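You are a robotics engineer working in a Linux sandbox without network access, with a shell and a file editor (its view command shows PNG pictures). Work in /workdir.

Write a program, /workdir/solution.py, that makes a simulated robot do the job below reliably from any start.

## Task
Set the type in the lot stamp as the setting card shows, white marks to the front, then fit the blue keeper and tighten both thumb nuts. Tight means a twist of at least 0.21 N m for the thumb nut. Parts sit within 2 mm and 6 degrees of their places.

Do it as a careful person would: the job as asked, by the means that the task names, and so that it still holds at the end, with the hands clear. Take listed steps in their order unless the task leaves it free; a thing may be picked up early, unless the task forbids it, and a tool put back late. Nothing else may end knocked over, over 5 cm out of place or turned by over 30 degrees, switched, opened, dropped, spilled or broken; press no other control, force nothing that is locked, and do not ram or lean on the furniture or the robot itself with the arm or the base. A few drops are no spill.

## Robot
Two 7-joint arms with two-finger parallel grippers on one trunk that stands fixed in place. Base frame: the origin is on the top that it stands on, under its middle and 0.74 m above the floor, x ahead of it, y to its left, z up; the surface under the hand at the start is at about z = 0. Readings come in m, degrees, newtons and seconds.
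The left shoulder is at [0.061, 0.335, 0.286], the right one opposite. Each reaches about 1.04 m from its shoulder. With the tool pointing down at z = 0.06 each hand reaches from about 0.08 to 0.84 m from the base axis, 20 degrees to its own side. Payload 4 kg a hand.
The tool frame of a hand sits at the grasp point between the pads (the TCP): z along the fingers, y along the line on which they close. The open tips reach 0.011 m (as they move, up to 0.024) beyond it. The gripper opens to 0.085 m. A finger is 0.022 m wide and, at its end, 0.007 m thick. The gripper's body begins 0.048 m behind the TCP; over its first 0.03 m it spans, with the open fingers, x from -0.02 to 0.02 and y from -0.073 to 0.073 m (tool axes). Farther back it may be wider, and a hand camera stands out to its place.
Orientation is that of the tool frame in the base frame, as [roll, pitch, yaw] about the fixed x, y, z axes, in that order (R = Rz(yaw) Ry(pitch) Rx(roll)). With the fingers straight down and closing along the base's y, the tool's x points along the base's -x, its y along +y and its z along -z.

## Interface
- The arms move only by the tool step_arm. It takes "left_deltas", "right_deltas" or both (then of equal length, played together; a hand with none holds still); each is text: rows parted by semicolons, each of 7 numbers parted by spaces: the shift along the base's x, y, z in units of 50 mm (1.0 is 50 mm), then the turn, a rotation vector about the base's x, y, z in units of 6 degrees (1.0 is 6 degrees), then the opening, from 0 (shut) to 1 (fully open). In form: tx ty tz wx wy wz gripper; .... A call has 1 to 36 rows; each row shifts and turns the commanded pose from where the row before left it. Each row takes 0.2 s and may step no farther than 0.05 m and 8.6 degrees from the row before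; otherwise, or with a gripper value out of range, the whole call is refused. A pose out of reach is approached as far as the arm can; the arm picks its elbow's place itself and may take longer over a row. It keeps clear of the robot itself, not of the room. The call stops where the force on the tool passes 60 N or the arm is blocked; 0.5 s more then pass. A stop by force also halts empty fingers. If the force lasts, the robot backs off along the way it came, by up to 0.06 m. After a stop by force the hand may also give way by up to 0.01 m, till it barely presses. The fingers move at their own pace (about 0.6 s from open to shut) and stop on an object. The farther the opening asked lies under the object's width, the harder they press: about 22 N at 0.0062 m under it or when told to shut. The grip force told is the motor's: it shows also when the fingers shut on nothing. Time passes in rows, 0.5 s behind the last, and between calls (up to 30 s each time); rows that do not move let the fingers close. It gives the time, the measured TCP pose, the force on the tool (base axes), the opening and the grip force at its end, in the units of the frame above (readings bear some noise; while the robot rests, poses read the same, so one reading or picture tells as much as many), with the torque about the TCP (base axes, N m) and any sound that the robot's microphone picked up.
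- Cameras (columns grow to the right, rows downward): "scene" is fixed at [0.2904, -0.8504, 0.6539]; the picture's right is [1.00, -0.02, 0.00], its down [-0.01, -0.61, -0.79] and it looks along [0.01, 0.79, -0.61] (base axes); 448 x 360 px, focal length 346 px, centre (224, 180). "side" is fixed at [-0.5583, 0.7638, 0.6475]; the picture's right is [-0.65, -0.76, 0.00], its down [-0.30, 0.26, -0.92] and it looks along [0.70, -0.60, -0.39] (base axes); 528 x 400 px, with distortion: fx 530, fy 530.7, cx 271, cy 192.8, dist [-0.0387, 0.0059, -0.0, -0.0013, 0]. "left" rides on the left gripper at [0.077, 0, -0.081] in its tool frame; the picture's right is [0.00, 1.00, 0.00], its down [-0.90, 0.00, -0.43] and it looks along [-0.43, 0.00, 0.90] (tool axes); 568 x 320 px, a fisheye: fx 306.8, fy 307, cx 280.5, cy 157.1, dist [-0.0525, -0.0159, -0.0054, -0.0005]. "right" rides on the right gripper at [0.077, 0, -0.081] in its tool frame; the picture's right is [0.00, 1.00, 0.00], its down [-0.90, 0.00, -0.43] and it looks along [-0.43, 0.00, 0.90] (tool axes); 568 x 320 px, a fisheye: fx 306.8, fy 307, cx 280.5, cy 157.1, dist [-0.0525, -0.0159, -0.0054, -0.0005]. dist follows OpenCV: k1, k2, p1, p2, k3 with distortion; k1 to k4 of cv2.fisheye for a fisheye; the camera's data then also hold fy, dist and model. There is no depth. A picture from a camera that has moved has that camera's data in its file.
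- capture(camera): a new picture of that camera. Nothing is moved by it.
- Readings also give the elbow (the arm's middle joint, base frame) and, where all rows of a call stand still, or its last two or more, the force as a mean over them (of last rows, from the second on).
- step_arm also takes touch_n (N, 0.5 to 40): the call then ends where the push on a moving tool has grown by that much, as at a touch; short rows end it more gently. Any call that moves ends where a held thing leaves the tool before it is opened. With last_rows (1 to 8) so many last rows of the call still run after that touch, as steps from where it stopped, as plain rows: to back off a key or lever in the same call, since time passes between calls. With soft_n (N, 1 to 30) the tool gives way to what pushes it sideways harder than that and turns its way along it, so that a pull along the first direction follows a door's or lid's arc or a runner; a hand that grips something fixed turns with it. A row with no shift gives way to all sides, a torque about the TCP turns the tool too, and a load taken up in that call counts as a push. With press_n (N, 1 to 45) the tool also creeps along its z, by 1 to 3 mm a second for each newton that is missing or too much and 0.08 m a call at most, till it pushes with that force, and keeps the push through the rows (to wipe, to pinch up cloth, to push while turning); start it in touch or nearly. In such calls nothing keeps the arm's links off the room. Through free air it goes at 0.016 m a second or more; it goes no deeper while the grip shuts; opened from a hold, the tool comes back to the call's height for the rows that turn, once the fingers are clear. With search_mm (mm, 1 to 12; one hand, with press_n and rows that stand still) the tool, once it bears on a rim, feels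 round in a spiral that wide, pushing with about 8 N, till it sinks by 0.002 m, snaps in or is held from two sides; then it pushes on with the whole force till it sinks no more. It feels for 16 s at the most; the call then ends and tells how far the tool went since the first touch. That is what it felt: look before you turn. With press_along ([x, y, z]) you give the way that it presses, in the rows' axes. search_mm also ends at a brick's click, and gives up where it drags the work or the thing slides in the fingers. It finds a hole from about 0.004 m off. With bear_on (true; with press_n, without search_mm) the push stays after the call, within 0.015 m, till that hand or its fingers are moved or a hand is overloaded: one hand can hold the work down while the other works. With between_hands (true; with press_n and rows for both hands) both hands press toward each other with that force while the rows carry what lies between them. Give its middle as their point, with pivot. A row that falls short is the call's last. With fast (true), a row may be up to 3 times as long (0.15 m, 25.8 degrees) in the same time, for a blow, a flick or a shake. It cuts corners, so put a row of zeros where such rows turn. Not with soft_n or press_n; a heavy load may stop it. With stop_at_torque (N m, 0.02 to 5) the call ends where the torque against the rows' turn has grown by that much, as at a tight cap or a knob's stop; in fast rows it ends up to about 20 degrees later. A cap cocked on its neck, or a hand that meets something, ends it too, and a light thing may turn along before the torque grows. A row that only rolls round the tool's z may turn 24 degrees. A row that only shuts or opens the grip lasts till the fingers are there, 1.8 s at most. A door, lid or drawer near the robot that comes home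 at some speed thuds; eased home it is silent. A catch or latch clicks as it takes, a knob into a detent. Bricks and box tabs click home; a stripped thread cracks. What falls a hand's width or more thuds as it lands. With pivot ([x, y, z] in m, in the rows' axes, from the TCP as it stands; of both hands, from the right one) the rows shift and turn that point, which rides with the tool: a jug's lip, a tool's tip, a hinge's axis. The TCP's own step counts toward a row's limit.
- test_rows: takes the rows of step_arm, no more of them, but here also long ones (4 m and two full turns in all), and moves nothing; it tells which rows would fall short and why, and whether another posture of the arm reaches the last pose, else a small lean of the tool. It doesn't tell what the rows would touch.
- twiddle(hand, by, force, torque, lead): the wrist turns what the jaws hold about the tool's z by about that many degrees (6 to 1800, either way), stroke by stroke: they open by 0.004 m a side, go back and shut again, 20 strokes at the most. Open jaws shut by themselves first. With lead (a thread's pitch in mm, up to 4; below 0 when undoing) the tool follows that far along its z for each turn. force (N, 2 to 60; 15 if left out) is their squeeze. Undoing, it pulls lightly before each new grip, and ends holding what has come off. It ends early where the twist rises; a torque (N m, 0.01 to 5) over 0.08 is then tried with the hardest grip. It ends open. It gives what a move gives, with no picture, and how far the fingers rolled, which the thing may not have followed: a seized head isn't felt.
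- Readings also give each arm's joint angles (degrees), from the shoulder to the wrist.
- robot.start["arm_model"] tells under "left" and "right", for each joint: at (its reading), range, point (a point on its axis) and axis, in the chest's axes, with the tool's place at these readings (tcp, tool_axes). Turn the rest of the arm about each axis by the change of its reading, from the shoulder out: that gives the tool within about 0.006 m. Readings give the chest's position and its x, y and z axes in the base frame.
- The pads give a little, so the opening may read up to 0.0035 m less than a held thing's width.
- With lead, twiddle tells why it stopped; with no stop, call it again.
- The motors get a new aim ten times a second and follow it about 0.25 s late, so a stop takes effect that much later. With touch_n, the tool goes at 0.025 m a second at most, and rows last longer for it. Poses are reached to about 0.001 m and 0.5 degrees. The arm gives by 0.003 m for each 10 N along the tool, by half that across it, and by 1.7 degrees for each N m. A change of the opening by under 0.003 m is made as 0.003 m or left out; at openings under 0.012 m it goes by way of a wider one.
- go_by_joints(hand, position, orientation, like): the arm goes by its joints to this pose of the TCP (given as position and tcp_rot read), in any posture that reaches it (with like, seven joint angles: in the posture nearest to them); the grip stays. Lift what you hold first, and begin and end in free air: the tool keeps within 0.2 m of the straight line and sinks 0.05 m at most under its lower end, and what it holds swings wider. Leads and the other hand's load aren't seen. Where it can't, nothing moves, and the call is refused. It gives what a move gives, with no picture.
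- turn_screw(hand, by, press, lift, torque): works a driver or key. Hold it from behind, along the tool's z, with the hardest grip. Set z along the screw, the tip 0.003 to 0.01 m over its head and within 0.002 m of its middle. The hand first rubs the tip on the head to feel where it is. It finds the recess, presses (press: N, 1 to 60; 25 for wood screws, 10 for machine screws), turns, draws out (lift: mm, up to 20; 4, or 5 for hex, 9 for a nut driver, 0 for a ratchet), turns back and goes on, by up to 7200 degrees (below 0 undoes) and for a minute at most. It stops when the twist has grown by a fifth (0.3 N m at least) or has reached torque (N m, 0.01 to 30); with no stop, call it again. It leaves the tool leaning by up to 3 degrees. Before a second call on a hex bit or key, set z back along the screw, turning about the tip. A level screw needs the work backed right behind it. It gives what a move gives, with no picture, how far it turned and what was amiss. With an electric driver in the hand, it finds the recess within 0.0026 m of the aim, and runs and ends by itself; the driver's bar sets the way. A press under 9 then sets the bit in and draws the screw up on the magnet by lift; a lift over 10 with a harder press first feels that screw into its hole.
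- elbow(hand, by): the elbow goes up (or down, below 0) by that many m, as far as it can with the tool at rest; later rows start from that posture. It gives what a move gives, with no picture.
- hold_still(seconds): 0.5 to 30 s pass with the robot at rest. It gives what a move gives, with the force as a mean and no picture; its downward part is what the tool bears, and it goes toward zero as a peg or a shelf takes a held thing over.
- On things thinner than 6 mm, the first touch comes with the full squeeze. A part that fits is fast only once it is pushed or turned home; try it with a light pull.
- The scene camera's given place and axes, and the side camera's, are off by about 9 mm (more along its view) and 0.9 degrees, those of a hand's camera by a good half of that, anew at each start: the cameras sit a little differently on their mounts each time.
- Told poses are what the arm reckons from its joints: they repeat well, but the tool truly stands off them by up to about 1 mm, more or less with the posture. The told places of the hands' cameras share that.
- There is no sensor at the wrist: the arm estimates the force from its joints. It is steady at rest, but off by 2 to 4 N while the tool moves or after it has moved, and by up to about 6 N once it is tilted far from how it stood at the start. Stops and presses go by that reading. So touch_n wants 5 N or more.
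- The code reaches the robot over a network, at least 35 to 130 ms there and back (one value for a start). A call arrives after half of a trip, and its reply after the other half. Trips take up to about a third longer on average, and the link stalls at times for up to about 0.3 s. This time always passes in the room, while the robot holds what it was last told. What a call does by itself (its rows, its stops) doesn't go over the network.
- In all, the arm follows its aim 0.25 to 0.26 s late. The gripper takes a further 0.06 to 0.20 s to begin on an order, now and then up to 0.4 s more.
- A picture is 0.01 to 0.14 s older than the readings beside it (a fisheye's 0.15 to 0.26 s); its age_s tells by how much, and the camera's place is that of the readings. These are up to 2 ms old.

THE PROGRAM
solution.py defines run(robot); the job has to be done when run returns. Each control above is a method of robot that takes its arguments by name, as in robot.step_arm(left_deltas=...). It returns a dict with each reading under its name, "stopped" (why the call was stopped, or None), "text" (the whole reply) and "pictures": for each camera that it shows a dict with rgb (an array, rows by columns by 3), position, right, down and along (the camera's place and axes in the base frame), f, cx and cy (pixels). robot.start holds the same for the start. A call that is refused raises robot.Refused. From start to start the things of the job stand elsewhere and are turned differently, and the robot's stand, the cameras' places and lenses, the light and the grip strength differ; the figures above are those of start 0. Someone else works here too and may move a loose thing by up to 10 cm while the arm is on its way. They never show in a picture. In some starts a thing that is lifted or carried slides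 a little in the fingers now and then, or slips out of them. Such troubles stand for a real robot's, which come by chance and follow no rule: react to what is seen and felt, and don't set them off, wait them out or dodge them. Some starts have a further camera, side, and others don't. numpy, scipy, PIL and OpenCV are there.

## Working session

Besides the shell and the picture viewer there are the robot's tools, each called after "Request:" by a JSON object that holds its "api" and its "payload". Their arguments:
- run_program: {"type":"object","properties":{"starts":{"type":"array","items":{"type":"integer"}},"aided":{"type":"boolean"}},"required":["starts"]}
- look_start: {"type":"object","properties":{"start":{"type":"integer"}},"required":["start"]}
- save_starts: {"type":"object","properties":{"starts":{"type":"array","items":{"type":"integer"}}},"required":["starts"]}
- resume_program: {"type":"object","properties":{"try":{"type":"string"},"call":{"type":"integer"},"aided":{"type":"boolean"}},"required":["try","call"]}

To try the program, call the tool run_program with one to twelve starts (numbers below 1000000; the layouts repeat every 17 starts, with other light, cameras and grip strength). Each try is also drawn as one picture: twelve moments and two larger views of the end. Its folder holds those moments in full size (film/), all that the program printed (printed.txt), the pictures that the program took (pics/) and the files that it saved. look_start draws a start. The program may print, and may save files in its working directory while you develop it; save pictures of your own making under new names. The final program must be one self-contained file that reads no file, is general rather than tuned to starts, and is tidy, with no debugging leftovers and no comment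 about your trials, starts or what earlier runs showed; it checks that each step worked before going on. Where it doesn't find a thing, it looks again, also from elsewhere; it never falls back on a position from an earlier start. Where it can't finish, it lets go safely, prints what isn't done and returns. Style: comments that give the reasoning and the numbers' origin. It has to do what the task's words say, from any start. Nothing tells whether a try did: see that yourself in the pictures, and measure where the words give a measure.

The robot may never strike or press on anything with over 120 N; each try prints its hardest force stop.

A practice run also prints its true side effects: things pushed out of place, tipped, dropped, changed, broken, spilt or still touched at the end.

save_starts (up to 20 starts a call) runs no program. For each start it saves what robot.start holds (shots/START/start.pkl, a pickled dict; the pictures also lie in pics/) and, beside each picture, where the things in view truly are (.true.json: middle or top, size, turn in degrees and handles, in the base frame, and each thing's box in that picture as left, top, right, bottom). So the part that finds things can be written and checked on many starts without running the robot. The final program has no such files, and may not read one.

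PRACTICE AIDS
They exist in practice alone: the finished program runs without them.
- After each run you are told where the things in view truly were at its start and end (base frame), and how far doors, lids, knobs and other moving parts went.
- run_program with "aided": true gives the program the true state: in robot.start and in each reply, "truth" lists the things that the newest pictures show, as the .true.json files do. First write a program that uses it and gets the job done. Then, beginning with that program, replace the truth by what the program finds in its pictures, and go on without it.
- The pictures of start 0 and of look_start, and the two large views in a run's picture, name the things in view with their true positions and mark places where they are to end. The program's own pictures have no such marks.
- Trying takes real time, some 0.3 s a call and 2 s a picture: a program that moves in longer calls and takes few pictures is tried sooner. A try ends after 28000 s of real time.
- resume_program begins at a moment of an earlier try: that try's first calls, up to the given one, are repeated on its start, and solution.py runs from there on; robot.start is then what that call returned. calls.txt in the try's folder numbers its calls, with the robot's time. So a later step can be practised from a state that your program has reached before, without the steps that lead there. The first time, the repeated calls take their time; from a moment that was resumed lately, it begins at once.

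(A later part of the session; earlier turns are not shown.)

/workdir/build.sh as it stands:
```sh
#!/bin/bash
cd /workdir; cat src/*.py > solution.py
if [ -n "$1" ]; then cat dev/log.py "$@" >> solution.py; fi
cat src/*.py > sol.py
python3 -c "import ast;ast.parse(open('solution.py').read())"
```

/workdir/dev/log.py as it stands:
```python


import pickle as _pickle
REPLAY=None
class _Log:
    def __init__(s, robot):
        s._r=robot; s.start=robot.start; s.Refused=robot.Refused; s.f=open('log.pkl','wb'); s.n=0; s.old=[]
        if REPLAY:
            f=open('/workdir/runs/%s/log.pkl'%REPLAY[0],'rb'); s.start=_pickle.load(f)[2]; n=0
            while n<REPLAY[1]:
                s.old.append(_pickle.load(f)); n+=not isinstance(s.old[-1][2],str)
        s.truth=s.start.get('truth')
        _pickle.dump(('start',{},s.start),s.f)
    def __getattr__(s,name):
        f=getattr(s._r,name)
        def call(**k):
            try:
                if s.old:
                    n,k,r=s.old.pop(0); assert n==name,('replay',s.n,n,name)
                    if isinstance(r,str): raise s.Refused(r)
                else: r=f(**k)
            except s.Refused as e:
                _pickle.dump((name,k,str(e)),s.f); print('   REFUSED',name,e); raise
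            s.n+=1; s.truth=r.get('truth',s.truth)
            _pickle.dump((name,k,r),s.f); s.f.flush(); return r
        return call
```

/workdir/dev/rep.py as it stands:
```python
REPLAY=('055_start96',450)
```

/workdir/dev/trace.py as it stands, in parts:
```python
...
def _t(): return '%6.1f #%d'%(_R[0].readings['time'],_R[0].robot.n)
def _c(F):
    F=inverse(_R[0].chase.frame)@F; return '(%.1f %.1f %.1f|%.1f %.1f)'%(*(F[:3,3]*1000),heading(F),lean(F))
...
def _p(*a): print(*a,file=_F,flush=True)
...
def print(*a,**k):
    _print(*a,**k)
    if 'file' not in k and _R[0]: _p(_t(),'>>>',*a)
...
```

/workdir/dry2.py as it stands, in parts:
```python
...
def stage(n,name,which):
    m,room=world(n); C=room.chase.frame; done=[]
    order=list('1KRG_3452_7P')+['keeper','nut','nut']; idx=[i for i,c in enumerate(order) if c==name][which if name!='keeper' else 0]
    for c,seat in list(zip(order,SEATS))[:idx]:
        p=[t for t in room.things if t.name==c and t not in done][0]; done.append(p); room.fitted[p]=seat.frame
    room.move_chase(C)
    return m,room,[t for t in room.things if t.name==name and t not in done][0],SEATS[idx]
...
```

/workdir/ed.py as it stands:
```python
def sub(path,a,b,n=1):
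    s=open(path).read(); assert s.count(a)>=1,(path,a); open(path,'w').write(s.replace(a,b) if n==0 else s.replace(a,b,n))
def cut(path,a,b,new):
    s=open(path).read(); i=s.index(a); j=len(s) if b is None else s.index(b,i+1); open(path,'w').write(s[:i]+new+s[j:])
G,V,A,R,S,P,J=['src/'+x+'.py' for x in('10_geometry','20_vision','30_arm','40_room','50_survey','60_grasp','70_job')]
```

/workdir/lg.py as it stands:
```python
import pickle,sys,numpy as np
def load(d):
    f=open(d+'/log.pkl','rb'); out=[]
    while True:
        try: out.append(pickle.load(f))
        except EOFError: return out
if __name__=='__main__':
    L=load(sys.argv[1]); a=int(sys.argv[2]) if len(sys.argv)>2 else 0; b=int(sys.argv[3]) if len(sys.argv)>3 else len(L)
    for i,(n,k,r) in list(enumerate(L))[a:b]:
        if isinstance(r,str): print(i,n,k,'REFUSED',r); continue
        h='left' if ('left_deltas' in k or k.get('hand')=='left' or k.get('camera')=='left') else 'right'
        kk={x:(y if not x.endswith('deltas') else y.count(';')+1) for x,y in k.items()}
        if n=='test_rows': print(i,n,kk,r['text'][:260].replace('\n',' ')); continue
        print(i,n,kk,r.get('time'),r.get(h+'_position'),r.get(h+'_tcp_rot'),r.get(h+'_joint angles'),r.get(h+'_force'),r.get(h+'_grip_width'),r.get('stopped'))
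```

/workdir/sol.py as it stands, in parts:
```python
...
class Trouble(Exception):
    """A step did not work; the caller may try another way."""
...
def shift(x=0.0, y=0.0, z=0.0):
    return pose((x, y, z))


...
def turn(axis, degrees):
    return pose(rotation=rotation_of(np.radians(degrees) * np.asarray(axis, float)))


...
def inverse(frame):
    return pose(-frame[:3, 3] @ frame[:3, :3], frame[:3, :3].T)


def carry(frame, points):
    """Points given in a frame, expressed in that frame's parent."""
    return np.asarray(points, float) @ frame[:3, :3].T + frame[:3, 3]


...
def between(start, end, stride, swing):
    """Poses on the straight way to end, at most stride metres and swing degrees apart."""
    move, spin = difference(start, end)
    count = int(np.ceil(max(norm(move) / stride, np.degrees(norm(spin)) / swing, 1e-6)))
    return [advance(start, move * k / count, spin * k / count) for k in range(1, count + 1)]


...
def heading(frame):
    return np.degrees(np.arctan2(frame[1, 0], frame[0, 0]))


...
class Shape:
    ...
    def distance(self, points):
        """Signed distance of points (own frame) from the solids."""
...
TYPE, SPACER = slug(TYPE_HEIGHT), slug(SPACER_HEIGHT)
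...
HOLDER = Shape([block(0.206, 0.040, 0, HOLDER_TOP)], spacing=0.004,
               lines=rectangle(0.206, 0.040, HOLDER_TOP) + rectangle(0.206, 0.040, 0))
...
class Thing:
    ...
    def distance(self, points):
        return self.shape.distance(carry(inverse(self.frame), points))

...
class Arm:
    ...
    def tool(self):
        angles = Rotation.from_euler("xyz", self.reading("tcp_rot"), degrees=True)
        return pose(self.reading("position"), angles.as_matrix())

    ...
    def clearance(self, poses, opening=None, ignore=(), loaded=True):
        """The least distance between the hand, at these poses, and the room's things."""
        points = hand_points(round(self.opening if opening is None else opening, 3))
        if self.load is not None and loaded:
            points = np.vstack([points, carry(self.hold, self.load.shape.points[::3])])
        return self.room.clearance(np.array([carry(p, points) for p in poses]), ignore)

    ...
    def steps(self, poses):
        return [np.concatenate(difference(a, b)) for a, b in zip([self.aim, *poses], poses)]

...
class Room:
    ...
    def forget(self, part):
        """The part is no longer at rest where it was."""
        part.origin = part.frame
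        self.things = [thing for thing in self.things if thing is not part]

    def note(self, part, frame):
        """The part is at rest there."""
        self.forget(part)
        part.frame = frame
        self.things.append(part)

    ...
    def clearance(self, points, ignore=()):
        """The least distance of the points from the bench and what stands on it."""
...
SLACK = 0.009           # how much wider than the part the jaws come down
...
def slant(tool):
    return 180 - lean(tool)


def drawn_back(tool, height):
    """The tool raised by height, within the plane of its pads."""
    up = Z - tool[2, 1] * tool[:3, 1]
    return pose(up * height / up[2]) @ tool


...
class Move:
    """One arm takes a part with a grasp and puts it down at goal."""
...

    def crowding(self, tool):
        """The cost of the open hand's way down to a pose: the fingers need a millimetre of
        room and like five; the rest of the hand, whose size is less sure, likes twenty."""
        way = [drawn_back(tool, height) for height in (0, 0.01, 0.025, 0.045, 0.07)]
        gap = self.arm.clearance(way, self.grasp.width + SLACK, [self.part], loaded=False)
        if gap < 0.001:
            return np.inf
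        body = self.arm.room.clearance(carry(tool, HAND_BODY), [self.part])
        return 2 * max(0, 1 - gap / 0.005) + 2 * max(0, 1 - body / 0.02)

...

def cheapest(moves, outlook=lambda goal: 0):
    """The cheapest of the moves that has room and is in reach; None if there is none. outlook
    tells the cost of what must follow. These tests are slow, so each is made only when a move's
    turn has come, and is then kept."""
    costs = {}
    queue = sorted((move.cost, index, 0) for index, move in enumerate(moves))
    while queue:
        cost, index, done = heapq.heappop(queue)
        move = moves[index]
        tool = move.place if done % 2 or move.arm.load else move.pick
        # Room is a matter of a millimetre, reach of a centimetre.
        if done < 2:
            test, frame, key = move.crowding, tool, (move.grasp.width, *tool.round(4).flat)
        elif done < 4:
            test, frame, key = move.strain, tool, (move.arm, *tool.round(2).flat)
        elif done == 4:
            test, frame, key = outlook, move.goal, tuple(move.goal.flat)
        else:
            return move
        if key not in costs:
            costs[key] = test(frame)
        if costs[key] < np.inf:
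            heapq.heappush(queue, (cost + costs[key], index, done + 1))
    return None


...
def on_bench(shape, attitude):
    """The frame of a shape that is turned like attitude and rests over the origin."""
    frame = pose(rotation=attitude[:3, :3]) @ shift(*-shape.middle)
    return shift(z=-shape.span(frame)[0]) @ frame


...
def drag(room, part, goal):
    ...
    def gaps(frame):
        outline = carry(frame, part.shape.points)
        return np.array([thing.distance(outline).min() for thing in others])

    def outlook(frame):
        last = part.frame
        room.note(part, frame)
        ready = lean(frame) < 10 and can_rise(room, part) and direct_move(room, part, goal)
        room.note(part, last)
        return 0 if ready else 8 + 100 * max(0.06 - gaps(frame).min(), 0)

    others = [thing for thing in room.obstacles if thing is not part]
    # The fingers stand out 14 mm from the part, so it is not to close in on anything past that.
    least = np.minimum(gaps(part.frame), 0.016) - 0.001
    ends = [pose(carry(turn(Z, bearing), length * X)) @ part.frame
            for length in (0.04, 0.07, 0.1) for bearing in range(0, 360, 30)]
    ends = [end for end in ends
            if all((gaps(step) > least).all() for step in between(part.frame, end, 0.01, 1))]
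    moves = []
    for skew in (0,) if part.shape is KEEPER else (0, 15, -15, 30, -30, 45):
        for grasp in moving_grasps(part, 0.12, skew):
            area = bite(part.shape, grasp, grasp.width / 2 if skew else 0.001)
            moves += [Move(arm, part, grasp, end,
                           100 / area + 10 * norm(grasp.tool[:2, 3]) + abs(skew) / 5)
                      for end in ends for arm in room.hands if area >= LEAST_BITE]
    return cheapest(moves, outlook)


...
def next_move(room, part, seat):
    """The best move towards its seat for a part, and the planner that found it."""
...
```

```bash
cd /workdir; cat dry3.py mock.py; grep -n "HOLDER" src/10_geometry.py; sed -n '/^def finger_boxes/,/^class Thing/p' src/10_geometry.py | head -90; ls runs/060_start11/pics | tail -3
```

```text
"""fallen parts that have come to rest against something: python3 dry3.py name count seed where"""
import sys,time,numpy as np,lay,multiprocessing as mp
from sol import *
from dry2 import stage
cv2.setNumThreads(1)
def one(job):
    name,seed,where=job; rng=np.random.default_rng(seed); n=int(rng.integers(17)); m,room,part,seat=stage(n,name,0 if name not in('_','nut') else int(rng.integers(2)))
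    sh=part.shape; room.forget(part)
    real=Thing(Shape([],[(0,0,.049,0,.09)]+[(*a.foot[:2],.047,0,.29) for a in room.arms]),np.eye(4))
    obs=[real,*room.walls,*room.things]
    tg={'foot':[real],'card':[room.walls[1]],'chase':[room.chase],'holder':[t for t in room.things if t.shape is HOLDER],'keeper':[t for t in room.things if t.shape is KEEPER]}[where]
    att=[np.eye(4),turn(X,180),turn(X,90)] if sh is NUT else [turn(X,90),turn(Y,90),turn(Y,90)]
    A=turn(Z,rng.uniform(0,360))@att[rng.integers(3)]; st=on_bench(sh,A); want=rng.uniform(0,.012)
    for _ in range(60000):
        xy=rng.uniform((0.02,-.6),(.7,.6)); F=shift(*xy)@st; c=carry(F,sh.middle)
        if min(t.distance(c) for t in tg)>.04: continue
        if where=='foot' and abs(xy[1])>.36: continue
        if where=='card' and (inverse(room.walls[1].frame@inverse(CARD_STANCE))@F)[1,3]>.03: continue
        P=carry(F,np.vstack([sh.points,sh.core]))
        if min(t.distance(P).min() for t in obs)>0 and abs(min(t.distance(P).min() for t in tg)-want)<.001: break
    else: return seed,n,None,'nofree',0
    room.note(part,F); part.tumbled=sh is TYPE; P=(*part.middle[:2].round(3).tolist(),round(lean(F)),round(1000*want)); log=[]; t=time.time()
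    for k in range(6):
        if lean(part.frame)<10: part.tumbled=False
        try: mv,pl=next_move(room,part,seat); final=pl is direct_move
        except Trouble: log.append('NONE'); break
        a=mv.arm; log.append('%s%d/%d%s'%(a.name[0],slant(mv.pick).round(),slant(mv.place).round(),'' if final else '*' if pl is detour else pl.__name__.upper()))
        room.note(part,mv.goal); part.set_aside=pl is detour
        if final or pl is detour or pl.__name__=="jostle": break
    else: log.append('NONE(endless)')
    return seed,n,P,' '.join(log),time.time()-t
if __name__=='__main__':
    name,count,seed,where=sys.argv[1],int(sys.argv[2]),int(sys.argv[3]),sys.argv[4]; bad=0; T=[]
    with mp.Pool(2) as p:
        for s,n,P,log,t in p.imap(one,[(name,s,where) for s in range(seed,seed+count)]):
            bad+='NONE' in log; T.append(t)
            if len(sys.argv)>5 and ('NONE' in log or 'DRAG' in log or sys.argv[5]=='all'): print(s,n,P,log,'%ds'%t,flush=True)
    print(name,where,'none',bad,'of',count,'time mean %.1f max %.1f'%(np.mean(T),max(T)))
"""Kinematic stand-in built from the published arm model, for checking plans offline."""
import numpy as np,pickle
from sol import *
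import lay
class Mock:
    class Refused(Exception): pass
    def __init__(s,n):
        s.start=lay.start(n); s.R=Room(s); s.arms={a.name:a for a in s.R.arms}
        s.q={k:a.joints for k,a in s.arms.items()}; s.w={k:.085 for k in s.q}; s.t=0; s.calls={}; s.least=1; s.bad=[]
    def cnt(s,k): s.calls[k]=s.calls.get(k,0)+1
    def reply(s,stopped=None):
        r={'time':s.t,'stopped':stopped,'text':''}
        for k,a in s.arms.items():
            T,_,p=a.forward(s.q[k]); r[k+'_position']=T[:3,3].tolist(); r[k+'_tcp_rot']=Rotation.from_matrix(T[:3,:3]).as_euler('xyz',True).tolist()
            r[k+'_joint angles']=np.degrees(s.q[k]).round(2).tolist(); r[k+'_grip_width']=s.w[k]; r[k+'_elbow']=p[3]; r[k+'_force']=[0,0,0]
        return r
    def skel(s,k,q):
        T,_,p=s.arms[k].forward(q); P=[s.arms[k].foot,p[1],p[3],p[5],carry(T,(0,0,-.06))]
        return np.vstack([np.linspace(a,b,8) for a,b in zip(P,P[1:])]+[carry(T,[(.06,0,-.1)])])
    def gap(s,k,q):
        o='left' if k=='right' else 'right'
        return norm(s.skel(k,q)[:,None]-s.skel(o,s.q[o])[None],axis=2).min()-.095
    def sim(s,kw):
        k='left' if 'left_deltas' in kw else 'right'; a=s.arms[k]; T=a.forward(s.q[k])[0]; path=[]
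        for r in kw[k+'_deltas'].split(';'):
            v=np.array(r.split(),float); T=advance(T,v[:3]*.05,np.radians(v[3:6]*6)); path.append(T)
        tr=a.follow(s.q[k],path)
        ok=tr is not None and (tr>a.limits[:,0]-.1*np.eye(7)[5]).all() and (tr<a.limits[:,1]).all()
        g=min(s.gap(k,q) for q in tr[::-2]) if ok else 0
        return k,tr,ok,g,len(path),v[6]
    def test_rows(s,**kw):
        s.cnt('test'); k,tr,ok,g,n,_=s.sim(kw); return {'text':'every row is in reach' if ok and g>.01 else 'fall short'}
    def step_arm(s,**kw):
        s.cnt('step'); k,tr,ok,g,n,w=s.sim(kw); s.t+=n*.2+.5; s.w[k]=w*.085
        if not ok: s.bad.append('limit'); return s.reply('blocked')
        s.least=min(s.least,g); s.q[k]=tr[-1]; return s.reply()
    def hold_still(s,seconds): s.t+=seconds; return s.reply()
    def elbow(s,hand,by):
        s.cnt('elbow'); a=s.arms[hand]; q=s.q[hand]; T=a.forward(q)[0]
        for _ in range(60):
            _,J,p=a.forward(q); n=np.linalg.svd(J)[2][-1]
            c=[a.follow(q+d*.05*n,[T]) for d in(1,-1)]; c=[t[-1] for t in c if t is not None and (t[-1]>a.limits[:,0]).all() and (t[-1]<a.limits[:,1]).all()]
            c=[x for x in c if a.forward(x)[2][3,2]>p[3,2]+1e-5]
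            if not c: break
            q=c[0]
        s.q[hand]=q; s.t+=3; return s.reply()
    def go_by_joints(s,hand,position,like,orientation):
        s.cnt('joints'); a=s.arms[hand]; tr=a.follow(np.radians(like),[pose(position,Rotation.from_euler('xyz',orientation,True).as_matrix())])
        if tr is None: raise s.Refused('no')
        s.q[hand]=tr[-1]; s.t+=5; return s.reply()
225:HOLDER_FLOOR, HOLDER_TOP = 0.008, 0.016
226:HOLDER_SEATS = (np.arange(5) - 2) * 0.042
227:HOLDER = Shape([block(0.206, 0.040, 0, HOLDER_TOP)], spacing=0.004,
228:               lines=rectangle(0.206, 0.040, HOLDER_TOP) + rectangle(0.206, 0.040, 0))
259:LEVELS = np.array([0, HOLDER_FLOOR, HOLDER_TOP, POCKET_FLOOR, CHASE_TOP, BOSS_TOP,
def finger_boxes(opening):
    """Pad, finger back and linkage on either side, as (low corner, high corner)."""
    tip, gap = tip_reach(opening), opening / 2
    one_side = [((-0.011, gap, tip - 0.038), (0.011, gap + 0.007, tip)),
                ((-0.008, gap + 0.004, tip - 0.040), (0.008, gap + 0.014, tip - 0.012)),
                ((-0.018, gap, -0.060), (0.018, gap + 0.036, tip - 0.034))]
    return one_side + [((low[0], -high[1], low[2]), (high[0], -low[1], high[2]))
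                       for low, high in one_side]


def box_points(low, high, spacing):
    """Points all over a box's surface."""
    axes = [np.linspace(a, b, int(np.ceil((b - a) / spacing)) + 1) for a, b in zip(low, high)]
    grid = np.array(list(itertools.product(*axes)))
    return grid[(np.isclose(grid, low) | np.isclose(grid, high)).any(1)]


# The rest of the hand, as the side camera shows it, with about 5 mm to spare: knuckle
# housing, camera block, cable block, the wrist's own camera and the wrist.
HAND_BODY = np.vstack(
    [box_points(low, high, 0.013) for low, high in (
        ((-0.025, -0.065, -0.080), (0.025, 0.065, -0.045)),
        ((0.050, -0.025, -0.122), (0.107, 0.025, -0.072)),
        ((-0.063, -0.020, -0.125), (-0.040, 0.020, -0.070)),
        ((0.040, -0.050, -0.175), (0.085, 0.050, -0.135)))]
    + [[(0.048 * np.cos(a), 0.048 * np.sin(a), z) for a in np.linspace(0, 2 * np.pi, 20, False)]
       for z in np.r_[-0.31:-0.2:0.03, -0.19:-0.07:0.014]])


@functools.lru_cache
def hand_points(opening):
    """Points over the whole hand; close together on the pads, which work in tight places."""
    boxes = finger_boxes(opening)
    return np.vstack([box_points(low, high, spacing)
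                      for (low, high), spacing in zip(boxes, (0.0056, 0.008, 0.013) * 2)]
                     + [HAND_BODY])
992_left.png
996_left.json
996_left.png
```

```bash
cd /workdir; sed -n 418,419p runs/060_start11/trace.txt; python3 - <<'E'
import lg,cv2,numpy as np
L=[e for e in lg.load('runs/060_start11') if not isinstance(e[2],str)]
ims=[L[n][2]['pictures'][L[n][1]['camera']]['rgb'] for n in range(865,877) if L[n][0]=='capture'][-2:]+[L[n][2]['pictures'][L[n][1]['camera']]['rgb'] for n in range(495,508) if L[n][0]=='capture'][-2:]
ims=[cv2.resize(np.asarray(i,np.uint8)[::-1,::-1,::-1].copy(),None,fx=1.4,fy=1.4) for i in ims]
cv2.imwrite('m.png',np.vstack([np.hstack(ims[:2]),np.hstack(ims[2:])]))
E
cat dry2.py | head -40
```

```text
1559.7 #876 recognise TYPE n=2 cov 0.84 sup 0.82 (-332.8 -29.9 10.0|58.9 90.0)
1559.7 #876 seek (-332.8 -29.9 10.0|58.9 90.0)
"""displaced parts: python3 dry2.py name count seed [run]"""
import sys,time,numpy as np,lay,multiprocessing as mp
from sol import *
from dry import world
cv2.setNumThreads(1)
def stage(n,name,which):
    m,room=world(n); C=room.chase.frame; done=[]
    order=list('1KRG_3452_7P')+['keeper','nut','nut']; idx=[i for i,c in enumerate(order) if c==name][which if name!='keeper' else 0]
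    for c,seat in list(zip(order,SEATS))[:idx]:
        p=[t for t in room.things if t.name==c and t not in done][0]; done.append(p); room.fitted[p]=seat.frame
    room.move_chase(C)
    return m,room,[t for t in room.things if t.name==name and t not in done][0],SEATS[idx]
def free(room,part,F):
    P=carry(F,np.vstack([part.shape.points,part.shape.core]))
    return min(t.distance(P).min() for t in room.obstacles if t is not part)>.003
def one(job):
    name,seed,run=job; rng=np.random.default_rng(seed); n=int(rng.integers(17)); m,room,part,seat=stage(n,name,int(rng.integers(2)))
    for _ in range(200):
        a,d=rng.uniform(0,2*np.pi),rng.uniform(.04,.1); F=shift(d*np.cos(a),d*np.sin(a))@part.frame
        if free(room,part,F): break
    else: return seed,n,None,'nofree',0
    part.frame=F; P=(*part.middle[:2].round(3).tolist(),round(heading(F))); log=[]; t=time.time()
    for a in room.arms: a.go([at_height(a.tool,.36)])
    for k in range(7):
        try: mv,pl=next_move(room,part,seat); final=pl is direct_move
        except Trouble: log.append('NONE'); break
        a=mv.arm; log.append('%s%d/%d%s%s'%(a.name[0],slant(mv.pick).round(),slant(mv.place).round(),'' if final else '*' if pl is detour else 'DRAG','@%d'%round(1000*carry(mv.grasp.tool,(0,0,.02))[0]) if name=='keeper' else ''))
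        if run:
            try:
                a.grip=mv.grasp.width+SLACK; a.travel(overhead(mv.pick),[mv.pick],[[*w,mv.place] for w in a.crossings(overhead(mv.pick),overhead(mv.place))]); a.go([mv.pick]); room.forget(part); a.load=part; a.hold=inverse(mv.grasp.tool)
                if pl is drag: a.go([mv.place])
                else: a.go([overhead(mv.pick)]); a.travel(drawn_back(overhead(mv.place),.025*(not final)),[mv.place]); a.go([mv.place])
                a.load=None; a.go([overhead(mv.place)])
            except Trouble as e:
                log.append('TROUBLE(%s%s)'%('loaded ' if a.load else '',str(e)[-40:])); a.load=None; room.note(part,part.frame); continue
        room.note(part,mv.goal); part.set_aside=True
        if final: break
    else: log.append('NONE(endless)')
    return seed,n,P,' '.join(log),time.time()-t
if __name__=='__main__':
```

View /workdir/m.png

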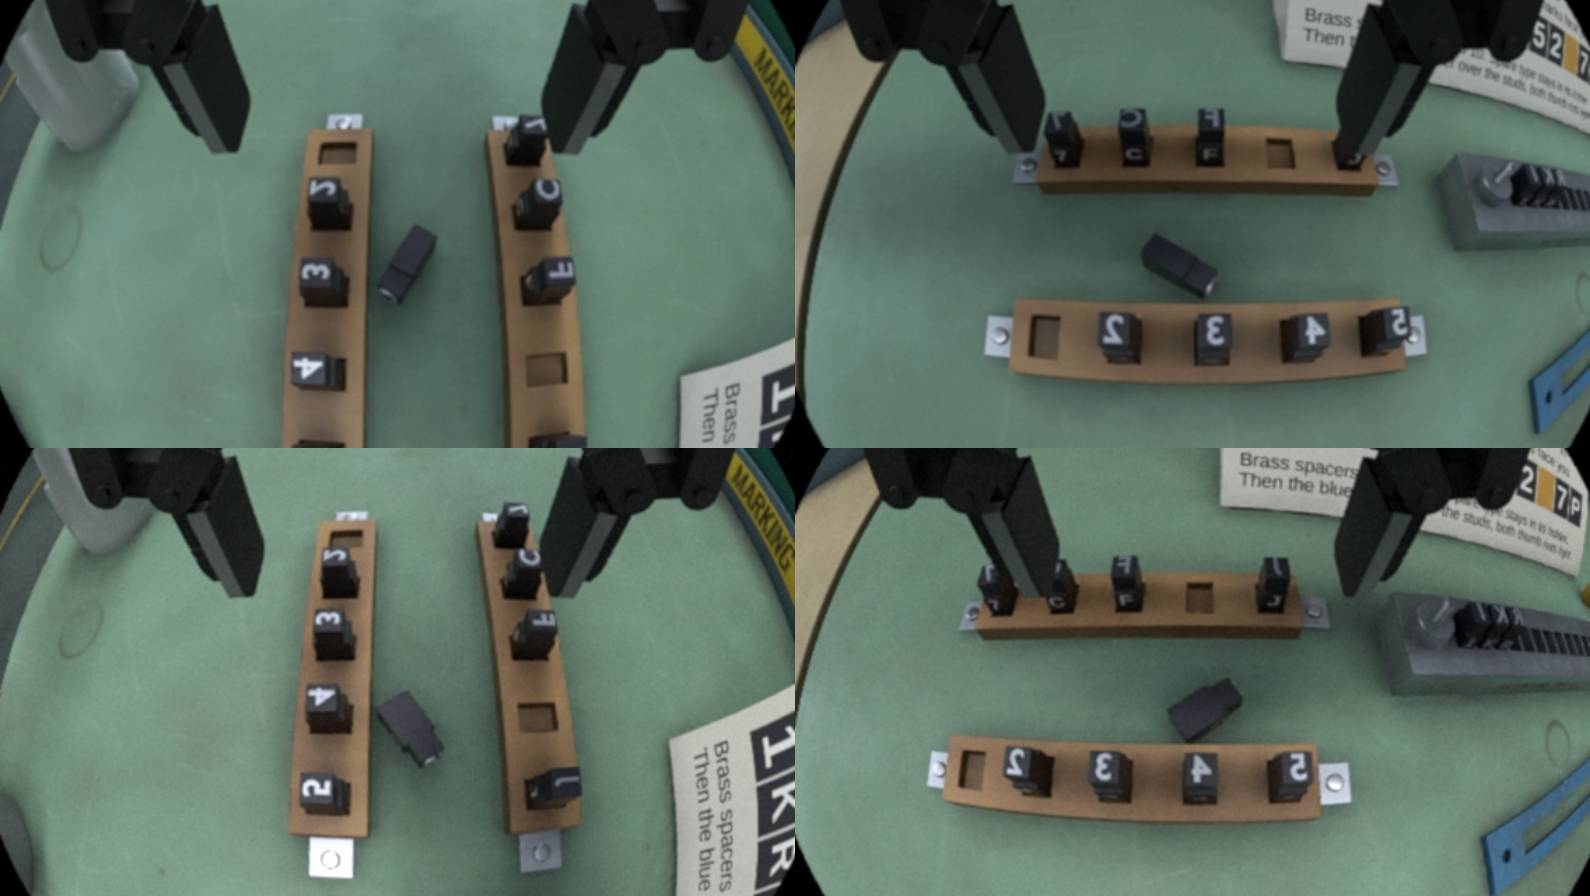

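```bash
cd /workdir; cat > t71.py <<'E'
import sys,time,numpy as np,lay
from sol import *
import sol
from dry2 import stage
m,room,part,seat=stage(11,'G',0); C=room.chase.frame
print([(t.name,carry(inverse(C),t.middle).round(3)) for t in room.things if t.shape is HOLDER], heading(C))
# true end pose of run 060: middle (.335,.186,.01), axis 31 degrees off the row
for ang in (31,-31):
  for att in (turn(Y,90)@turn(Z,90),turn(Y,90)):
    F=shift(.335,.186)@turn(Z,90+ang)@on_bench(TYPE,att); room.note(part,F); part.tumbled=True
    print(ang,carry(inverse(C),F[:3,3]).round(3),carry(inverse(C),part.middle).round(3))
    for pl in detour,drag:
        t=time.time(); mv=pl(room,part,C@seat.frame); print('  ',pl.__name__,mv and (mv.arm.name,mv.grasp.width,round(slant(mv.pick)),carry(inverse(C),carry(mv.goal,TYPE.middle)).round(3)),round(time.time()-t,1))
E
export OMP_NUM_THREADS=1 OPENBLAS_NUM_THREADS=1; python3 t71.py
```

```text
[('holder', array([-0.3  , -0.08 ,  0.008])), ('holder', array([-0.3  ,  0.03 ,  0.008])), ('holder', array([0.3  , 0.03 , 0.008]))] -90.0
31 [-0.3  -0.03  0.01] [-0.316 -0.04   0.01 ]
   detour None 2.2
   drag None 0.5
31 [-0.3   -0.03   0.007] [-0.316 -0.04   0.007]
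   detour None 2.1
   drag None 0.5
-31 [-0.3  -0.05  0.01] [-0.316 -0.04   0.01 ]
   detour None 2.4
   drag None 0.6
-31 [-0.3   -0.05   0.007] [-0.316 -0.04   0.007]
   detour None 2.1
   drag None 0.6
```

```bash
cd /workdir; grep -n "def between" -A10 src/10_geometry.py; export OMP_NUM_THREADS=1 OPENBLAS_NUM_THREADS=1
cat > dry4.py <<'E'
"""a piece of type lying in the lane between the holders: python3 dry4.py count seed"""
import sys,time,numpy as np,lay,multiprocessing as mp
from sol import *
from dry2 import stage
cv2.setNumThreads(1)
def one(seed):
    rng=np.random.default_rng(seed); n=int(rng.integers(17)); name='1G3452'[rng.integers(6)]; m,room,part,seat=stage(n,name,0); room.forget(part); C=room.chase.frame
    while True:
        F=C@shift(rng.uniform(-.4,-.2),rng.uniform(-.06,.01))@turn(Z,rng.uniform(0,360))@on_bench(TYPE,[turn(X,90),turn(Y,90)][rng.integers(2)])
        if min(t.distance(carry(F,np.vstack([TYPE.points,TYPE.core]))).min() for t in room.obstacles)>0: break
    room.note(part,F); part.tumbled=True; P=carry(inverse(C),part.middle).round(3),round(heading(inverse(C)@F@turn(Y,-90)) if abs(F[2,0])>.5 else heading(inverse(C)@F)); log=[]; t=time.time()
    for k in range(5):
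        try: mv,pl=next_move(room,part,seat)
        except Trouble: log.append('NONE'); break
        log.append('%s%d/%d%s'%(mv.arm.name[0],slant(mv.pick).round(),slant(mv.place).round(),'*' if pl is detour else 'DRAG%s'%(carry(inverse(C),carry(mv.goal,TYPE.middle))[:2]*1000).round()))
        room.note(part,mv.goal)
        if pl is detour: break
    else: log.append('NONE(endless)')
    return seed,n,name,P,' '.join(log),time.time()-t
if __name__=='__main__':
    count,seed=int(sys.argv[1]),int(sys.argv[2]); bad=0
    with mp.Pool(2) as p:
        for s,n,name,P,log,t in p.imap(one,range(seed,seed+count)):
            bad+='NONE' in log
            if 'NONE' in log or 'DRAG' in log: print(s,n,name,P,log,'%ds'%t,flush=True)
    print('none',bad,'of',count)
E
time python3 dry4.py 40 0
```

```text
52:def between(start, end, stride, swing):
53-    """Poses on the straight way to end, at most stride metres and swing degrees apart."""
54-    move, spin = difference(start, end)
55-    count = int(np.ceil(max(norm(move) / stride, np.degrees(norm(spin)) / swing, 1e-6)))
56-    return [advance(start, move * k / count, spin * k / count) for k in range(1, count + 1)]
57-
58-
59-def levelled(frame, z=0.0):
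60-    """The upright pose at height z with this frame's place and heading."""
61-    return flat(*frame[:2, 3], heading(frame), z)
62-
14 2 5 (array([-0.328, -0.011,  0.01 ]), -50) NONE 3s
18 15 3 (array([-0.257, -0.04 ,  0.007]), 30) r0/0DRAG[-297.  -40.] NONE 15s
34 1 1 (array([-0.226, -0.043,  0.01 ]), -126) r0/0DRAG[-186.  -43.] r0/0* 19s
none 2 of 40
real	1m11.741s
user	2m20.333s
sys	0m0.986s
```

```bash
cd /workdir; cat > e.py <<'E'
from ed import *
sub(P,'''    def crowding(self, tool):
        """The cost of the open hand's way down to a pose: the fingers need a millimetre of
        room and like five; the rest of the hand, whose size is less sure, likes twenty."""
        way = [drawn_back(tool, height) for height in (0, 0.01, 0.025, 0.045, 0.07)]
        gap = self.arm.clearance(way, self.grasp.width + SLACK, [self.part], loaded=False)
''','''    def way_to(self, tool):
        return [drawn_back(tool, height) for height in (0, 0.01, 0.025, 0.045, 0.07)]

    def crowding(self, tool):
        """The cost of the open hand's way to a pose: the fingers need a millimetre of room and
        like five; the rest of the hand, whose size is less sure, likes twenty."""
        gap = self.arm.clearance(self.way_to(tool), self.grasp.width + SLACK, [self.part],
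                                 loaded=False)
''')
sub(P,'''def cheapest(moves,''','''class Slide(Move):
    """A move on which the part stays on the bench, so that the hand needs room all along."""

    def way_to(self, tool):
        return super().way_to(tool) + between(self.pick, tool, 0.01, 1)


def cheapest(moves,''')
sub(P,'''    # The fingers stand out 14 mm from the part, so it is not to close in on anything past that.
    least = np.minimum(gaps(part.frame), 0.016) - 0.001
''','''    # The part may slide along what it touches, but is to keep 4 mm from the rest.
    least = np.minimum(gaps(part.frame), 0.005) - 0.001
''')
sub(P,'''            for length in (0.04, 0.07, 0.1) for bearing in range(0, 360, 30)]''','''            for length in (0.02, 0.04, 0.07, 0.1) for bearing in range(0, 360, 30)]''')
sub(P,'''            moves += [Move(arm, part, grasp, end,
                           100 / area''','''            moves += [Slide(arm, part, grasp, end,
                            100 / area''')
E
python3 e.py; ./build.sh; export OMP_NUM_THREADS=1 OPENBLAS_NUM_THREADS=1; python3 t71.py; time python3 dry4.py 40 0
```

```text
[('holder', array([-0.3  , -0.08 ,  0.008])), ('holder', array([-0.3  ,  0.03 ,  0.008])), ('holder', array([0.3  , 0.03 , 0.008]))] -90.0
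31 [-0.3  -0.03  0.01] [-0.316 -0.04   0.01 ]
   detour None 2.2
   drag ('right', np.float64(0.04), 0, array([-0.326, -0.023,  0.01 ])) 46.3
31 [-0.3   -0.03   0.007] [-0.316 -0.04   0.007]
   detour None 2.1
   drag ('right', np.float64(0.041), 0, array([-0.326, -0.023,  0.007])) 43.8
-31 [-0.3  -0.05  0.01] [-0.316 -0.04   0.01 ]
   detour None 2.3
   drag ('right', np.float64(0.04), 0, array([-0.326, -0.023,  0.01 ])) 46.0
-31 [-0.3   -0.05   0.007] [-0.316 -0.04   0.007]
   detour None 2.0
   drag ('right', np.float64(0.041), 0, array([-0.306, -0.023,  0.007])) 45.6
14 2 5 (array([-0.328, -0.011,  0.01 ]), -50) r0/0DRAG[-338.  -28.] r0/0* 56s
18 15 3 (array([-0.257, -0.04 ,  0.007]), 30) r0/0DRAG[-247.  -23.] r30/60* 47s
34 1 1 (array([-0.226, -0.043,  0.01 ]), -126) r0/0DRAG[-236.  -26.] r0/0* 41s
none 0 of 40
real	2m16.837s
user	4m5.853s
sys	0m2.255s
```

```bash
cd /workdir; cat dev/rep.py; cat > dev/redrop.py <<'E'
# dev only: repeat the forced drops of the replayed try
import re as _re
_D={int(m[1]) for m in _re.finditer(r'#(\d+) DROP',open('/workdir/runs/%s/trace.txt'%REPLAY[0]).read()) if int(m[1])<REPLAY[1]}
_play=Arm.play
def _stress(self,steps,**k):
    n=self.room.robot.n
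    if self.load is not None and np.any(steps) and n+1 in _D:
        _D.discard(n+1); _play(self,steps[:1],**k)
        part=self.load; self.load=None; self.grip=self.opening+.006; _p(_t(),'DROP at',_c(self.tool@self.hold))
        _play(self,[np.zeros(6)]*4); self.grip=0; self.load=part
        raise Trouble(f"the {part.name} has slipped out of the fingers")
    return _play(self,steps,**k)
Arm.play=_stress
E
grep -n "^ *507\b\|^507\|^506\|^508" runs/060_start11/calls.txt | cut -c1-120; grep -n DROP runs/060_start11/trace.txt | head -5; echo "REPLAY=('060_start11',507)" > dev/rep.py; ./build.sh dev/trace.py dev/rep.py dev/redrop.py
export OMP_NUM_THREADS=1 OPENBLAS_NUM_THREADS=1; time python3 dry2.py keeper 100 0 run | tail -4; time python3 dry3.py 3 30 0 chase v | tail
```

```text
REPLAY=('055_start96',450)
506:506 896.2 s hold_still
507:507 896.2 s capture
508:508 903.8 s step_arm
46: 355.1 #209 DROP at (300.7 30.6 86.2|1.2 0.1)
94: 500.3 #296 DROP at (-258.1 30.0 23.1|3.5 0.1)
132: 650.1 #368 DROP at (-257.1 30.1 86.6|2.7 0.1)
162: 739.8 #418 DROP at (-289.4 -50.4 18.4|-12.7 90.0)
193: 829.3 #468 DROP at (-289.5 -51.1 116.5|-98.9 90.0)
74 3 (0.104, -0.008, -67) l0/0DRAG@120 l20/20@1 3s
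93 16 (0.055, 0.101, 102) r0/0DRAG@30 r10/10@0 1s
97 2 (0.101, 0.038, 84) r0/0DRAG@90 r20/20@1 1s
keeper none 0 direct 74 of 100
6 7 (0.424, 0.078, 90, 4) r0/0DRAG r0/0* 54s
14 2 (0.429, 0.053, 90, 8) r0/0DRAG r0/0* 25s
22 13 (0.333, -0.114, 90, 1) r0/0DRAG r30/60* 47s
23 0 (0.326, 0.073, 90, 2) r0/0DRAG l45/45* 78s
27 0 (0.419, -0.045, 90, 1) r0/0DRAG r0/0* 30s
3 chase none 0 of 30 time mean 10.4 max 78.8
real	1m15.868s
user	2m26.298s
sys	0m2.719s

real	2m40.624s
user	5m3.003s
sys	0m8.460s
```

Request:
{"api": "resume_program", "payload": {"try": "060_start11", "call": 507, "aided": true}}

```text
start 11: the program ran to its end; ended at 2439 s after 710 calls; force stops 0; side effects: none; picture: runs/061_start11/film.png
truly, at the start (base frame, m): letter p type middle [0.405, -0.388, 0.027], turned -90.0 degrees; figure seven type middle [0.405, 0.254, 0.027], turned -90.0 degrees; brass spacer middle [0.263, -0.245, 0.014], turned -168.0 degrees; figure two type middle [0.295, 0.212, 0.027], turned -90.0 degrees; figure five type middle [0.295, 0.086, 0.027], turned -90.0 degrees; figure four type middle [0.295, 0.128, 0.027], turned -90.0 degrees; figure three type middle [0.295, 0.17, 0.027], turned -90.0 degrees; brass spacer middle [0.455, -0.308, 0.017], turned -28.0 degrees; letter g type middle [0.405, 0.128, 0.027], turned -90.0 degrees; letter r type middle [0.405, -0.43, 0.027], turned -90.0 degrees; letter k type middle [0.405, -0.346, 0.027], turned -90.0 degrees; figure one type middle [0.295, 0.254, 0.027], turned -90.0 degrees; keeper plate middle [0.257, -0.187, 0.004], turned -78.0 degrees; thumb nut middle [0.171, -0.244, 0.008], turned -98.0 degrees; thumb nut middle [0.207, -0.431, 0.008], turned -86.0 degrees; setting card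 middle [0.589, -0.101, 0.133], turned -92.0 degrees
truly, at the end (base frame, m): letter p type middle [0.375, -0.223, 0.039], turned -90.0 degrees; figure seven type middle [0.375, -0.206, 0.039], turned -90.0 degrees; brass spacer middle [0.375, -0.104, 0.037], turned 90.0 degrees; figure two type middle [0.375, -0.173, 0.039], turned -90.0 degrees; figure five type middle [0.375, -0.155, 0.039], turned -90.0 degrees; figure four type middle [0.375, -0.139, 0.039], turned -90.0 degrees; figure three type middle [0.375, -0.121, 0.039], turned -90.0 degrees; brass spacer middle [0.375, -0.19, 0.037], turned 90.0 degrees; letter g type middle [0.375, -0.087, 0.039], turned -90.0 degrees; letter r type middle [0.375, -0.071, 0.039], turned -90.0 degrees; letter k type middle [0.375, -0.054, 0.039], turned -89.0 degrees; figure one type middle [0.375, -0.036, 0.039], turned -90.0 degrees; keeper plate middle [0.376, -0.13, 0.05], turned 90.0 degrees; thumb nut middle [0.375, -0.008, 0.062], turned 150.0 degrees; thumb nut middle [0.375, -0.252, 0.062], turned 159.0 degrees; type chase middle [0.375, -0.13, 0.033], turned -90.0 degrees
Trying again for pocket 3: the piece of type has slipped out of the fingers.
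Trying again for pocket 4: the piece of type has slipped out of the fingers.
Trying again for pocket 4: the piece of type has slipped out of the fingers.
Trying again for pocket 4: the piece of type has slipped out of the fingers.
Trying again for pocket 4: the piece of type has slipped out of the fingers.
Trying again for pocket 4: the piece of type has slipped out of the fingers.
Trying again for pocket 4: the piece of type has slipped out of the fingers.
Trying again for pocket 4: the piece of type has shifted in the fingers.
Trying again for pocket 4: the piece of type has slipped.
Trying again for pocket 5: the left arm finds no way to [ 0.175 -0.027  0.15 ].
Trying again for pocket 8: the piece of type does not go into its place.
The stamp is set, the keeper is on and both nuts are tight.
```

```bash
cd /workdir; awk '$2>="#5" || length($2)>4' runs/061_start11/trace.txt | grep -v "look_down\|sightings" | awk -F'#' '{split($2,a," "); if (a[1]>=500 && a[1]<=800) print}' | cut -c1-170 | head -120
```

```text
 896.2 #507 recognise TYPE n=2 cov 0.97 sup 0.85 (-270.3 -49.4 7.0|169.5 90.0)
 896.2 #507 seek (-270.3 -49.4 7.0|169.5 90.0)
 896.2 #507 relocate 
 896.2 #507 recover 
 896.2 #507 next_move == pocket 4 piece of type right 0/0 DETOUR drag (-270.3 -49.4 7.0|169.5 90.0) -> (-287.6 -39.5 7.0|169.5 90.0) @(16.5 -5.8 20.6|-80.2 -61.5 80.2)
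 929.4 #511 confirm True (-270.6 -49.5 7.0|169.1 90.0) sup 0.97 like 1.00
 934.2 #515 confirm True (-270.7 -49.6 7.0|168.9 90.0) sup 0.75 like 1.00
 940.1 #519 next_move == pocket 4 piece of type right 30/60 DETOUR
 953.2 #524 confirm True (-289.1 -40.3 7.0|169.5 90.0) sup 0.95 like 0.97
 957.4 #528 confirm True (-289.1 -40.7 7.0|169.4 90.0) sup 0.89 like 0.89
 962.0 #531 lift hold (-10.5 -0.0 -33.7|-89.9 0.0 -156.0) w 20.0
 981.0 #539 put_down 
 988.0 #543 look_at_front right 0.50
 988.0 #543 confirm True (-160.8 -220.0 0.0|94.4 0.0) sup 0.68 like 0.87
 988.0 #543 find_front (-160.8 -220.0 0.0|-85.6 0.0) 0.13 False
 988.0 #543 identify (-160.8 -220.0 0.0|-85.6 0.0) False
 988.0 #543 next_move == pocket 4 piece of type right 16/16 
 995.0 #547 confirm True (-160.4 -220.2 0.0|-88.8 0.0) sup 0.93 like 0.86
1000.0 #551 confirm True (-160.7 -219.6 0.0|-89.7 0.0) sup 0.81 like 0.73
1004.5 #554 lift hold (-11.2 -0.0 -39.8|0.0 16.0 -0.0) w 20.0
1008.0 #556 insert TROUBLE the piece of type has slipped out of the fingers
1008.0 #556 >>> Trying again for pocket 4: the piece of type has slipped out of the fingers.
1011.7 #559 free_hand 
1017.9 #563 locate_chase sup 0.73 0.91 0.91 0.91 (375.7, -129.6, -90.03)
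1030.8 #568 confirm True (258.3 29.9 8.0|0.3 0.0) sup 0.73 like 0.73
1030.8 #568 confirm False (-342.3 -80.6 8.0|0.3 0.0) sup 0.00 like 
1045.0 #573 confirm True (-341.7 -80.5 8.0|1.2 0.0) sup 0.73 like 0.83
1045.0 #573 confirm True (-296.1 -80.2 8.0|2.8 0.0) sup 0.53 like 0.90
1045.0 #573 confirm False (-258.1 -80.6 8.0|0.1 0.0) sup 0.64 like 0.00
1045.0 #573 confirm False (-258.1 -80.6 8.0|0.1 0.0) sup 0.00 like 
1048.3 #577 confirm True (-258.0 -80.8 8.0|-0.8 0.0) sup 0.79 like 0.83
1048.3 #577 confirm True (-212.3 -81.0 8.0|2.7 0.0) sup 0.59 like 0.91
1048.3 #577 confirm False (-384.0 29.4 8.0|-1.0 0.0) sup 0.00 like 
1048.3 #577 confirm True (-383.9 29.2 8.0|-1.4 0.0) sup 0.78 like 0.84
1048.3 #577 confirm False (-342.2 29.4 8.0|1.7 0.0) sup 0.75 like 0.00
1048.3 #577 confirm True (-341.8 29.1 8.0|2.7 0.0) sup 0.77 like 0.75
1048.3 #577 confirm True (-300.0 29.4 8.0|-3.4 0.0) sup 0.69 like 0.79
1048.3 #577 confirm True (-215.9 29.3 8.0|1.2 0.0) sup 0.83 like 0.95
1048.3 #577 roll_call missing []
1068.7 #593 recognise TYPE n=2 cov 0.94 sup 0.91 (-149.6 -158.3 7.0|157.3 90.0)
1068.7 #593 seek (-149.6 -158.3 7.0|157.3 90.0)
1068.7 #593 relocate 
1068.7 #593 recover 
1068.7 #593 next_move == pocket 4 piece of type right 30/60 DETOUR
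1080.9 #597 confirm True (-149.6 -158.7 7.0|157.6 90.0) sup 0.95 like 0.99
1085.5 #601 confirm True (-149.9 -158.8 7.0|156.9 90.0) sup 0.74 like 0.88
1090.3 #604 lift hold (-16.7 0.0 -33.5|-90.1 0.0 -155.8) w 20.0
1094.7 #607 put_down TROUBLE the piece of type has slipped out of the fingers
1094.7 #607 >>> Trying again for pocket 4: the piece of type has slipped out of the fingers.
1098.3 #610 free_hand 
1102.9 #614 locate_chase sup 0.73 0.91 0.92 0.92 (375.5, -129.5, -89.95)
1115.8 #619 confirm True (258.0 29.7 8.0|-0.2 0.0) sup 0.69 like 0.75
1115.8 #619 confirm False (-341.7 -79.9 8.0|1.1 0.0) sup 0.00 like 
1122.7 #623 confirm True (-342.1 -79.8 8.0|2.2 0.0) sup 0.60 like 0.84
1122.7 #623 confirm True (-296.2 -79.1 8.0|6.4 0.0) sup 0.41 like 0.90
1122.7 #623 confirm False (-258.0 -80.3 8.0|-0.8 0.0) sup 0.71 like 0.00
1122.7 #623 confirm False (-258.0 -80.3 8.0|-0.8 0.0) sup 0.00 like 
1126.1 #627 confirm True (-258.4 -80.3 8.0|-1.8 0.0) sup 0.67 like 0.82
1126.1 #627 confirm True (-212.4 -80.1 8.0|0.4 0.0) sup 0.64 like 0.92
1126.1 #627 confirm False (-383.7 29.9 8.0|-1.5 0.0) sup 0.00 like 
1126.1 #627 confirm True (-383.9 30.1 8.0|-0.3 0.0) sup 0.75 like 0.81
1126.1 #627 confirm False (-341.7 29.8 8.0|2.6 0.0) sup 0.80 like 0.00
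1126.1 #627 confirm True (-341.9 29.9 8.0|3.1 0.0) sup 0.74 like 0.72
1126.1 #627 confirm True (-300.2 30.1 8.0|-2.0 0.0) sup 0.77 like 0.77
1126.1 #627 confirm True (-216.1 29.8 8.0|1.3 0.0) sup 0.82 like 0.93
1126.1 #627 roll_call missing []
1151.4 #641 call right elbow  
1178.6 #645 call right go_by_joints  
1183.8 #649 recognise TYPE n=2 cov 0.98 sup 0.92 (-23.3 -278.9 7.0|43.8 90.0)
1183.8 #649 seek (-23.3 -278.9 7.0|43.8 90.0)
1183.8 #649 relocate 
1183.8 #649 recover 
1183.8 #649 next_move == pocket 4 piece of type left 0/0 DETOUR
1197.4 #650 call right elbow  
1217.3 #657 confirm True (-22.5 -279.2 7.0|43.9 90.0) sup 0.87 like 0.98
1222.3 #661 confirm True (-22.2 -279.2 7.0|44.0 90.0) sup 0.64 like 0.98
1227.8 #664 lift hold (-5.7 19.0 -17.3|69.2 -69.4 69.4) w 38.8
1241.6 #671 put_down 
1241.6 #671 next_move == pocket 4 piece of type left 45/45 DETOUR
1249.7 #675 confirm True (-179.3 -179.6 7.0|179.3 90.0) sup 0.87 like 1.00
1254.5 #679 confirm True (-179.7 -179.9 7.0|179.6 90.0) sup 0.95 like 1.00
1259.1 #682 lift hold (8.4 0.0 -36.0|0.0 -45.1 0.0) w 20.0
1273.6 #689 put_down 
1279.4 #693 look_at_front left 0.66
1279.4 #693 confirm True (-79.8 -239.7 0.0|89.1 0.0) sup 0.77 like 0.71
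1279.4 #693 find_front (-79.8 -239.7 0.0|89.1 0.0) 0.17 False
1279.4 #693 identify (-79.8 -239.7 0.0|89.1 0.0) False
1279.4 #693 next_move == pocket 4 piece of type left 16/16 
1285.2 #697 confirm True (-79.8 -239.3 0.0|88.8 0.0) sup 0.73 like 0.83
1290.3 #701 confirm True (-79.9 -239.8 0.0|86.7 0.0) sup 0.48 like 0.79
1294.8 #704 lift hold (2.3 -0.0 -42.6|0.0 -16.1 0.0) w 19.6
1299.8 #708 sight_load TROUBLE the piece of type has shifted in the fingers
1299.8 #708 insert TROUBLE the piece of type has shifted in the fingers
1299.8 #708 >>> Trying again for pocket 4: the piece of type has shifted in the fingers.
1313.3 #717 put_down 
1314.8 #718 free_hand 
1320.8 #722 locate_chase sup 0.94 0.67 0.75 0.95 (375.1, -130.7, -90.02)
1328.1 #726 confirm True (-120.0 -79.7 0.0|-1.3 0.0) sup 0.74 like 0.32 0.75
1328.1 #726 recover 
1328.1 #726 next_move == pocket 4 piece of type left 0/0 
1331.2 #730 confirm True (-119.9 -79.2 0.0|-1.3 0.0) sup 0.80 like 0.80
1336.2 #734 confirm True (-119.9 -79.5 0.0|-2.4 0.0) sup 0.84 like 0.82
1339.4 #736 lift TROUBLE the piece of type has slipped
1339.4 #736 >>> Trying again for pocket 4: the piece of type has slipped.
1346.3 #741 free_hand 
1352.0 #745 locate_chase sup 0.93 0.73 0.73 0.73 (375.3, -130.5, -90.02)
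1359.0 #749 confirm True (-118.2 -79.0 0.0|-0.6 0.0) sup 0.75 like 0.75
1359.0 #749 recover 
1359.0 #749 next_move == pocket 4 piece of type left 0/0 
1362.0 #753 confirm True (-118.8 -78.8 0.0|0.1 0.0) sup 0.79 like 0.80
1367.0 #757 confirm True (-118.7 -79.3 0.0|-1.3 0.0) sup 0.83 like 0.82
1371.6 #760 lift hold (-3.0 -0.0 -38.3|0.0 0.1 -0.0) w 20.0
1375.4 #764 sight_load (-42.1 0.3 86.6|-0.1 0.0) hold (-2.5 0.0 -38.3|-0.0 0.1 -0.0) sup  like 0.96
1375.4 #764 sight_seat sup 0.78 0.79 0.79 0.79 chase (375.0, -130.3, -90.15)
1378.6 #767 sight_load (-42.5 0.3 36.1|0.1 0.0) hold (-2.5 0.0 -38.3|-0.0 0.1 -0.0) sup  like 0.95
1378.6 #767 sight_seat sup 0.31 0.71 0.72 0.33 chase (374.9, -130.3, -90.14)
1381.8 #768 insert (-42.4 0.5 20.4|0.0 0.0) F [-1.0, 1.3, 2.0]
1385.7 #772 confirm True (-42.4 0.1 20.0|-0.1 0.0) sup 0.64 like 0.83
1385.7 #772 next_move == pocket 5 spacer left 3/60 DETOUR
1388.6 #773 call right elbow  
```

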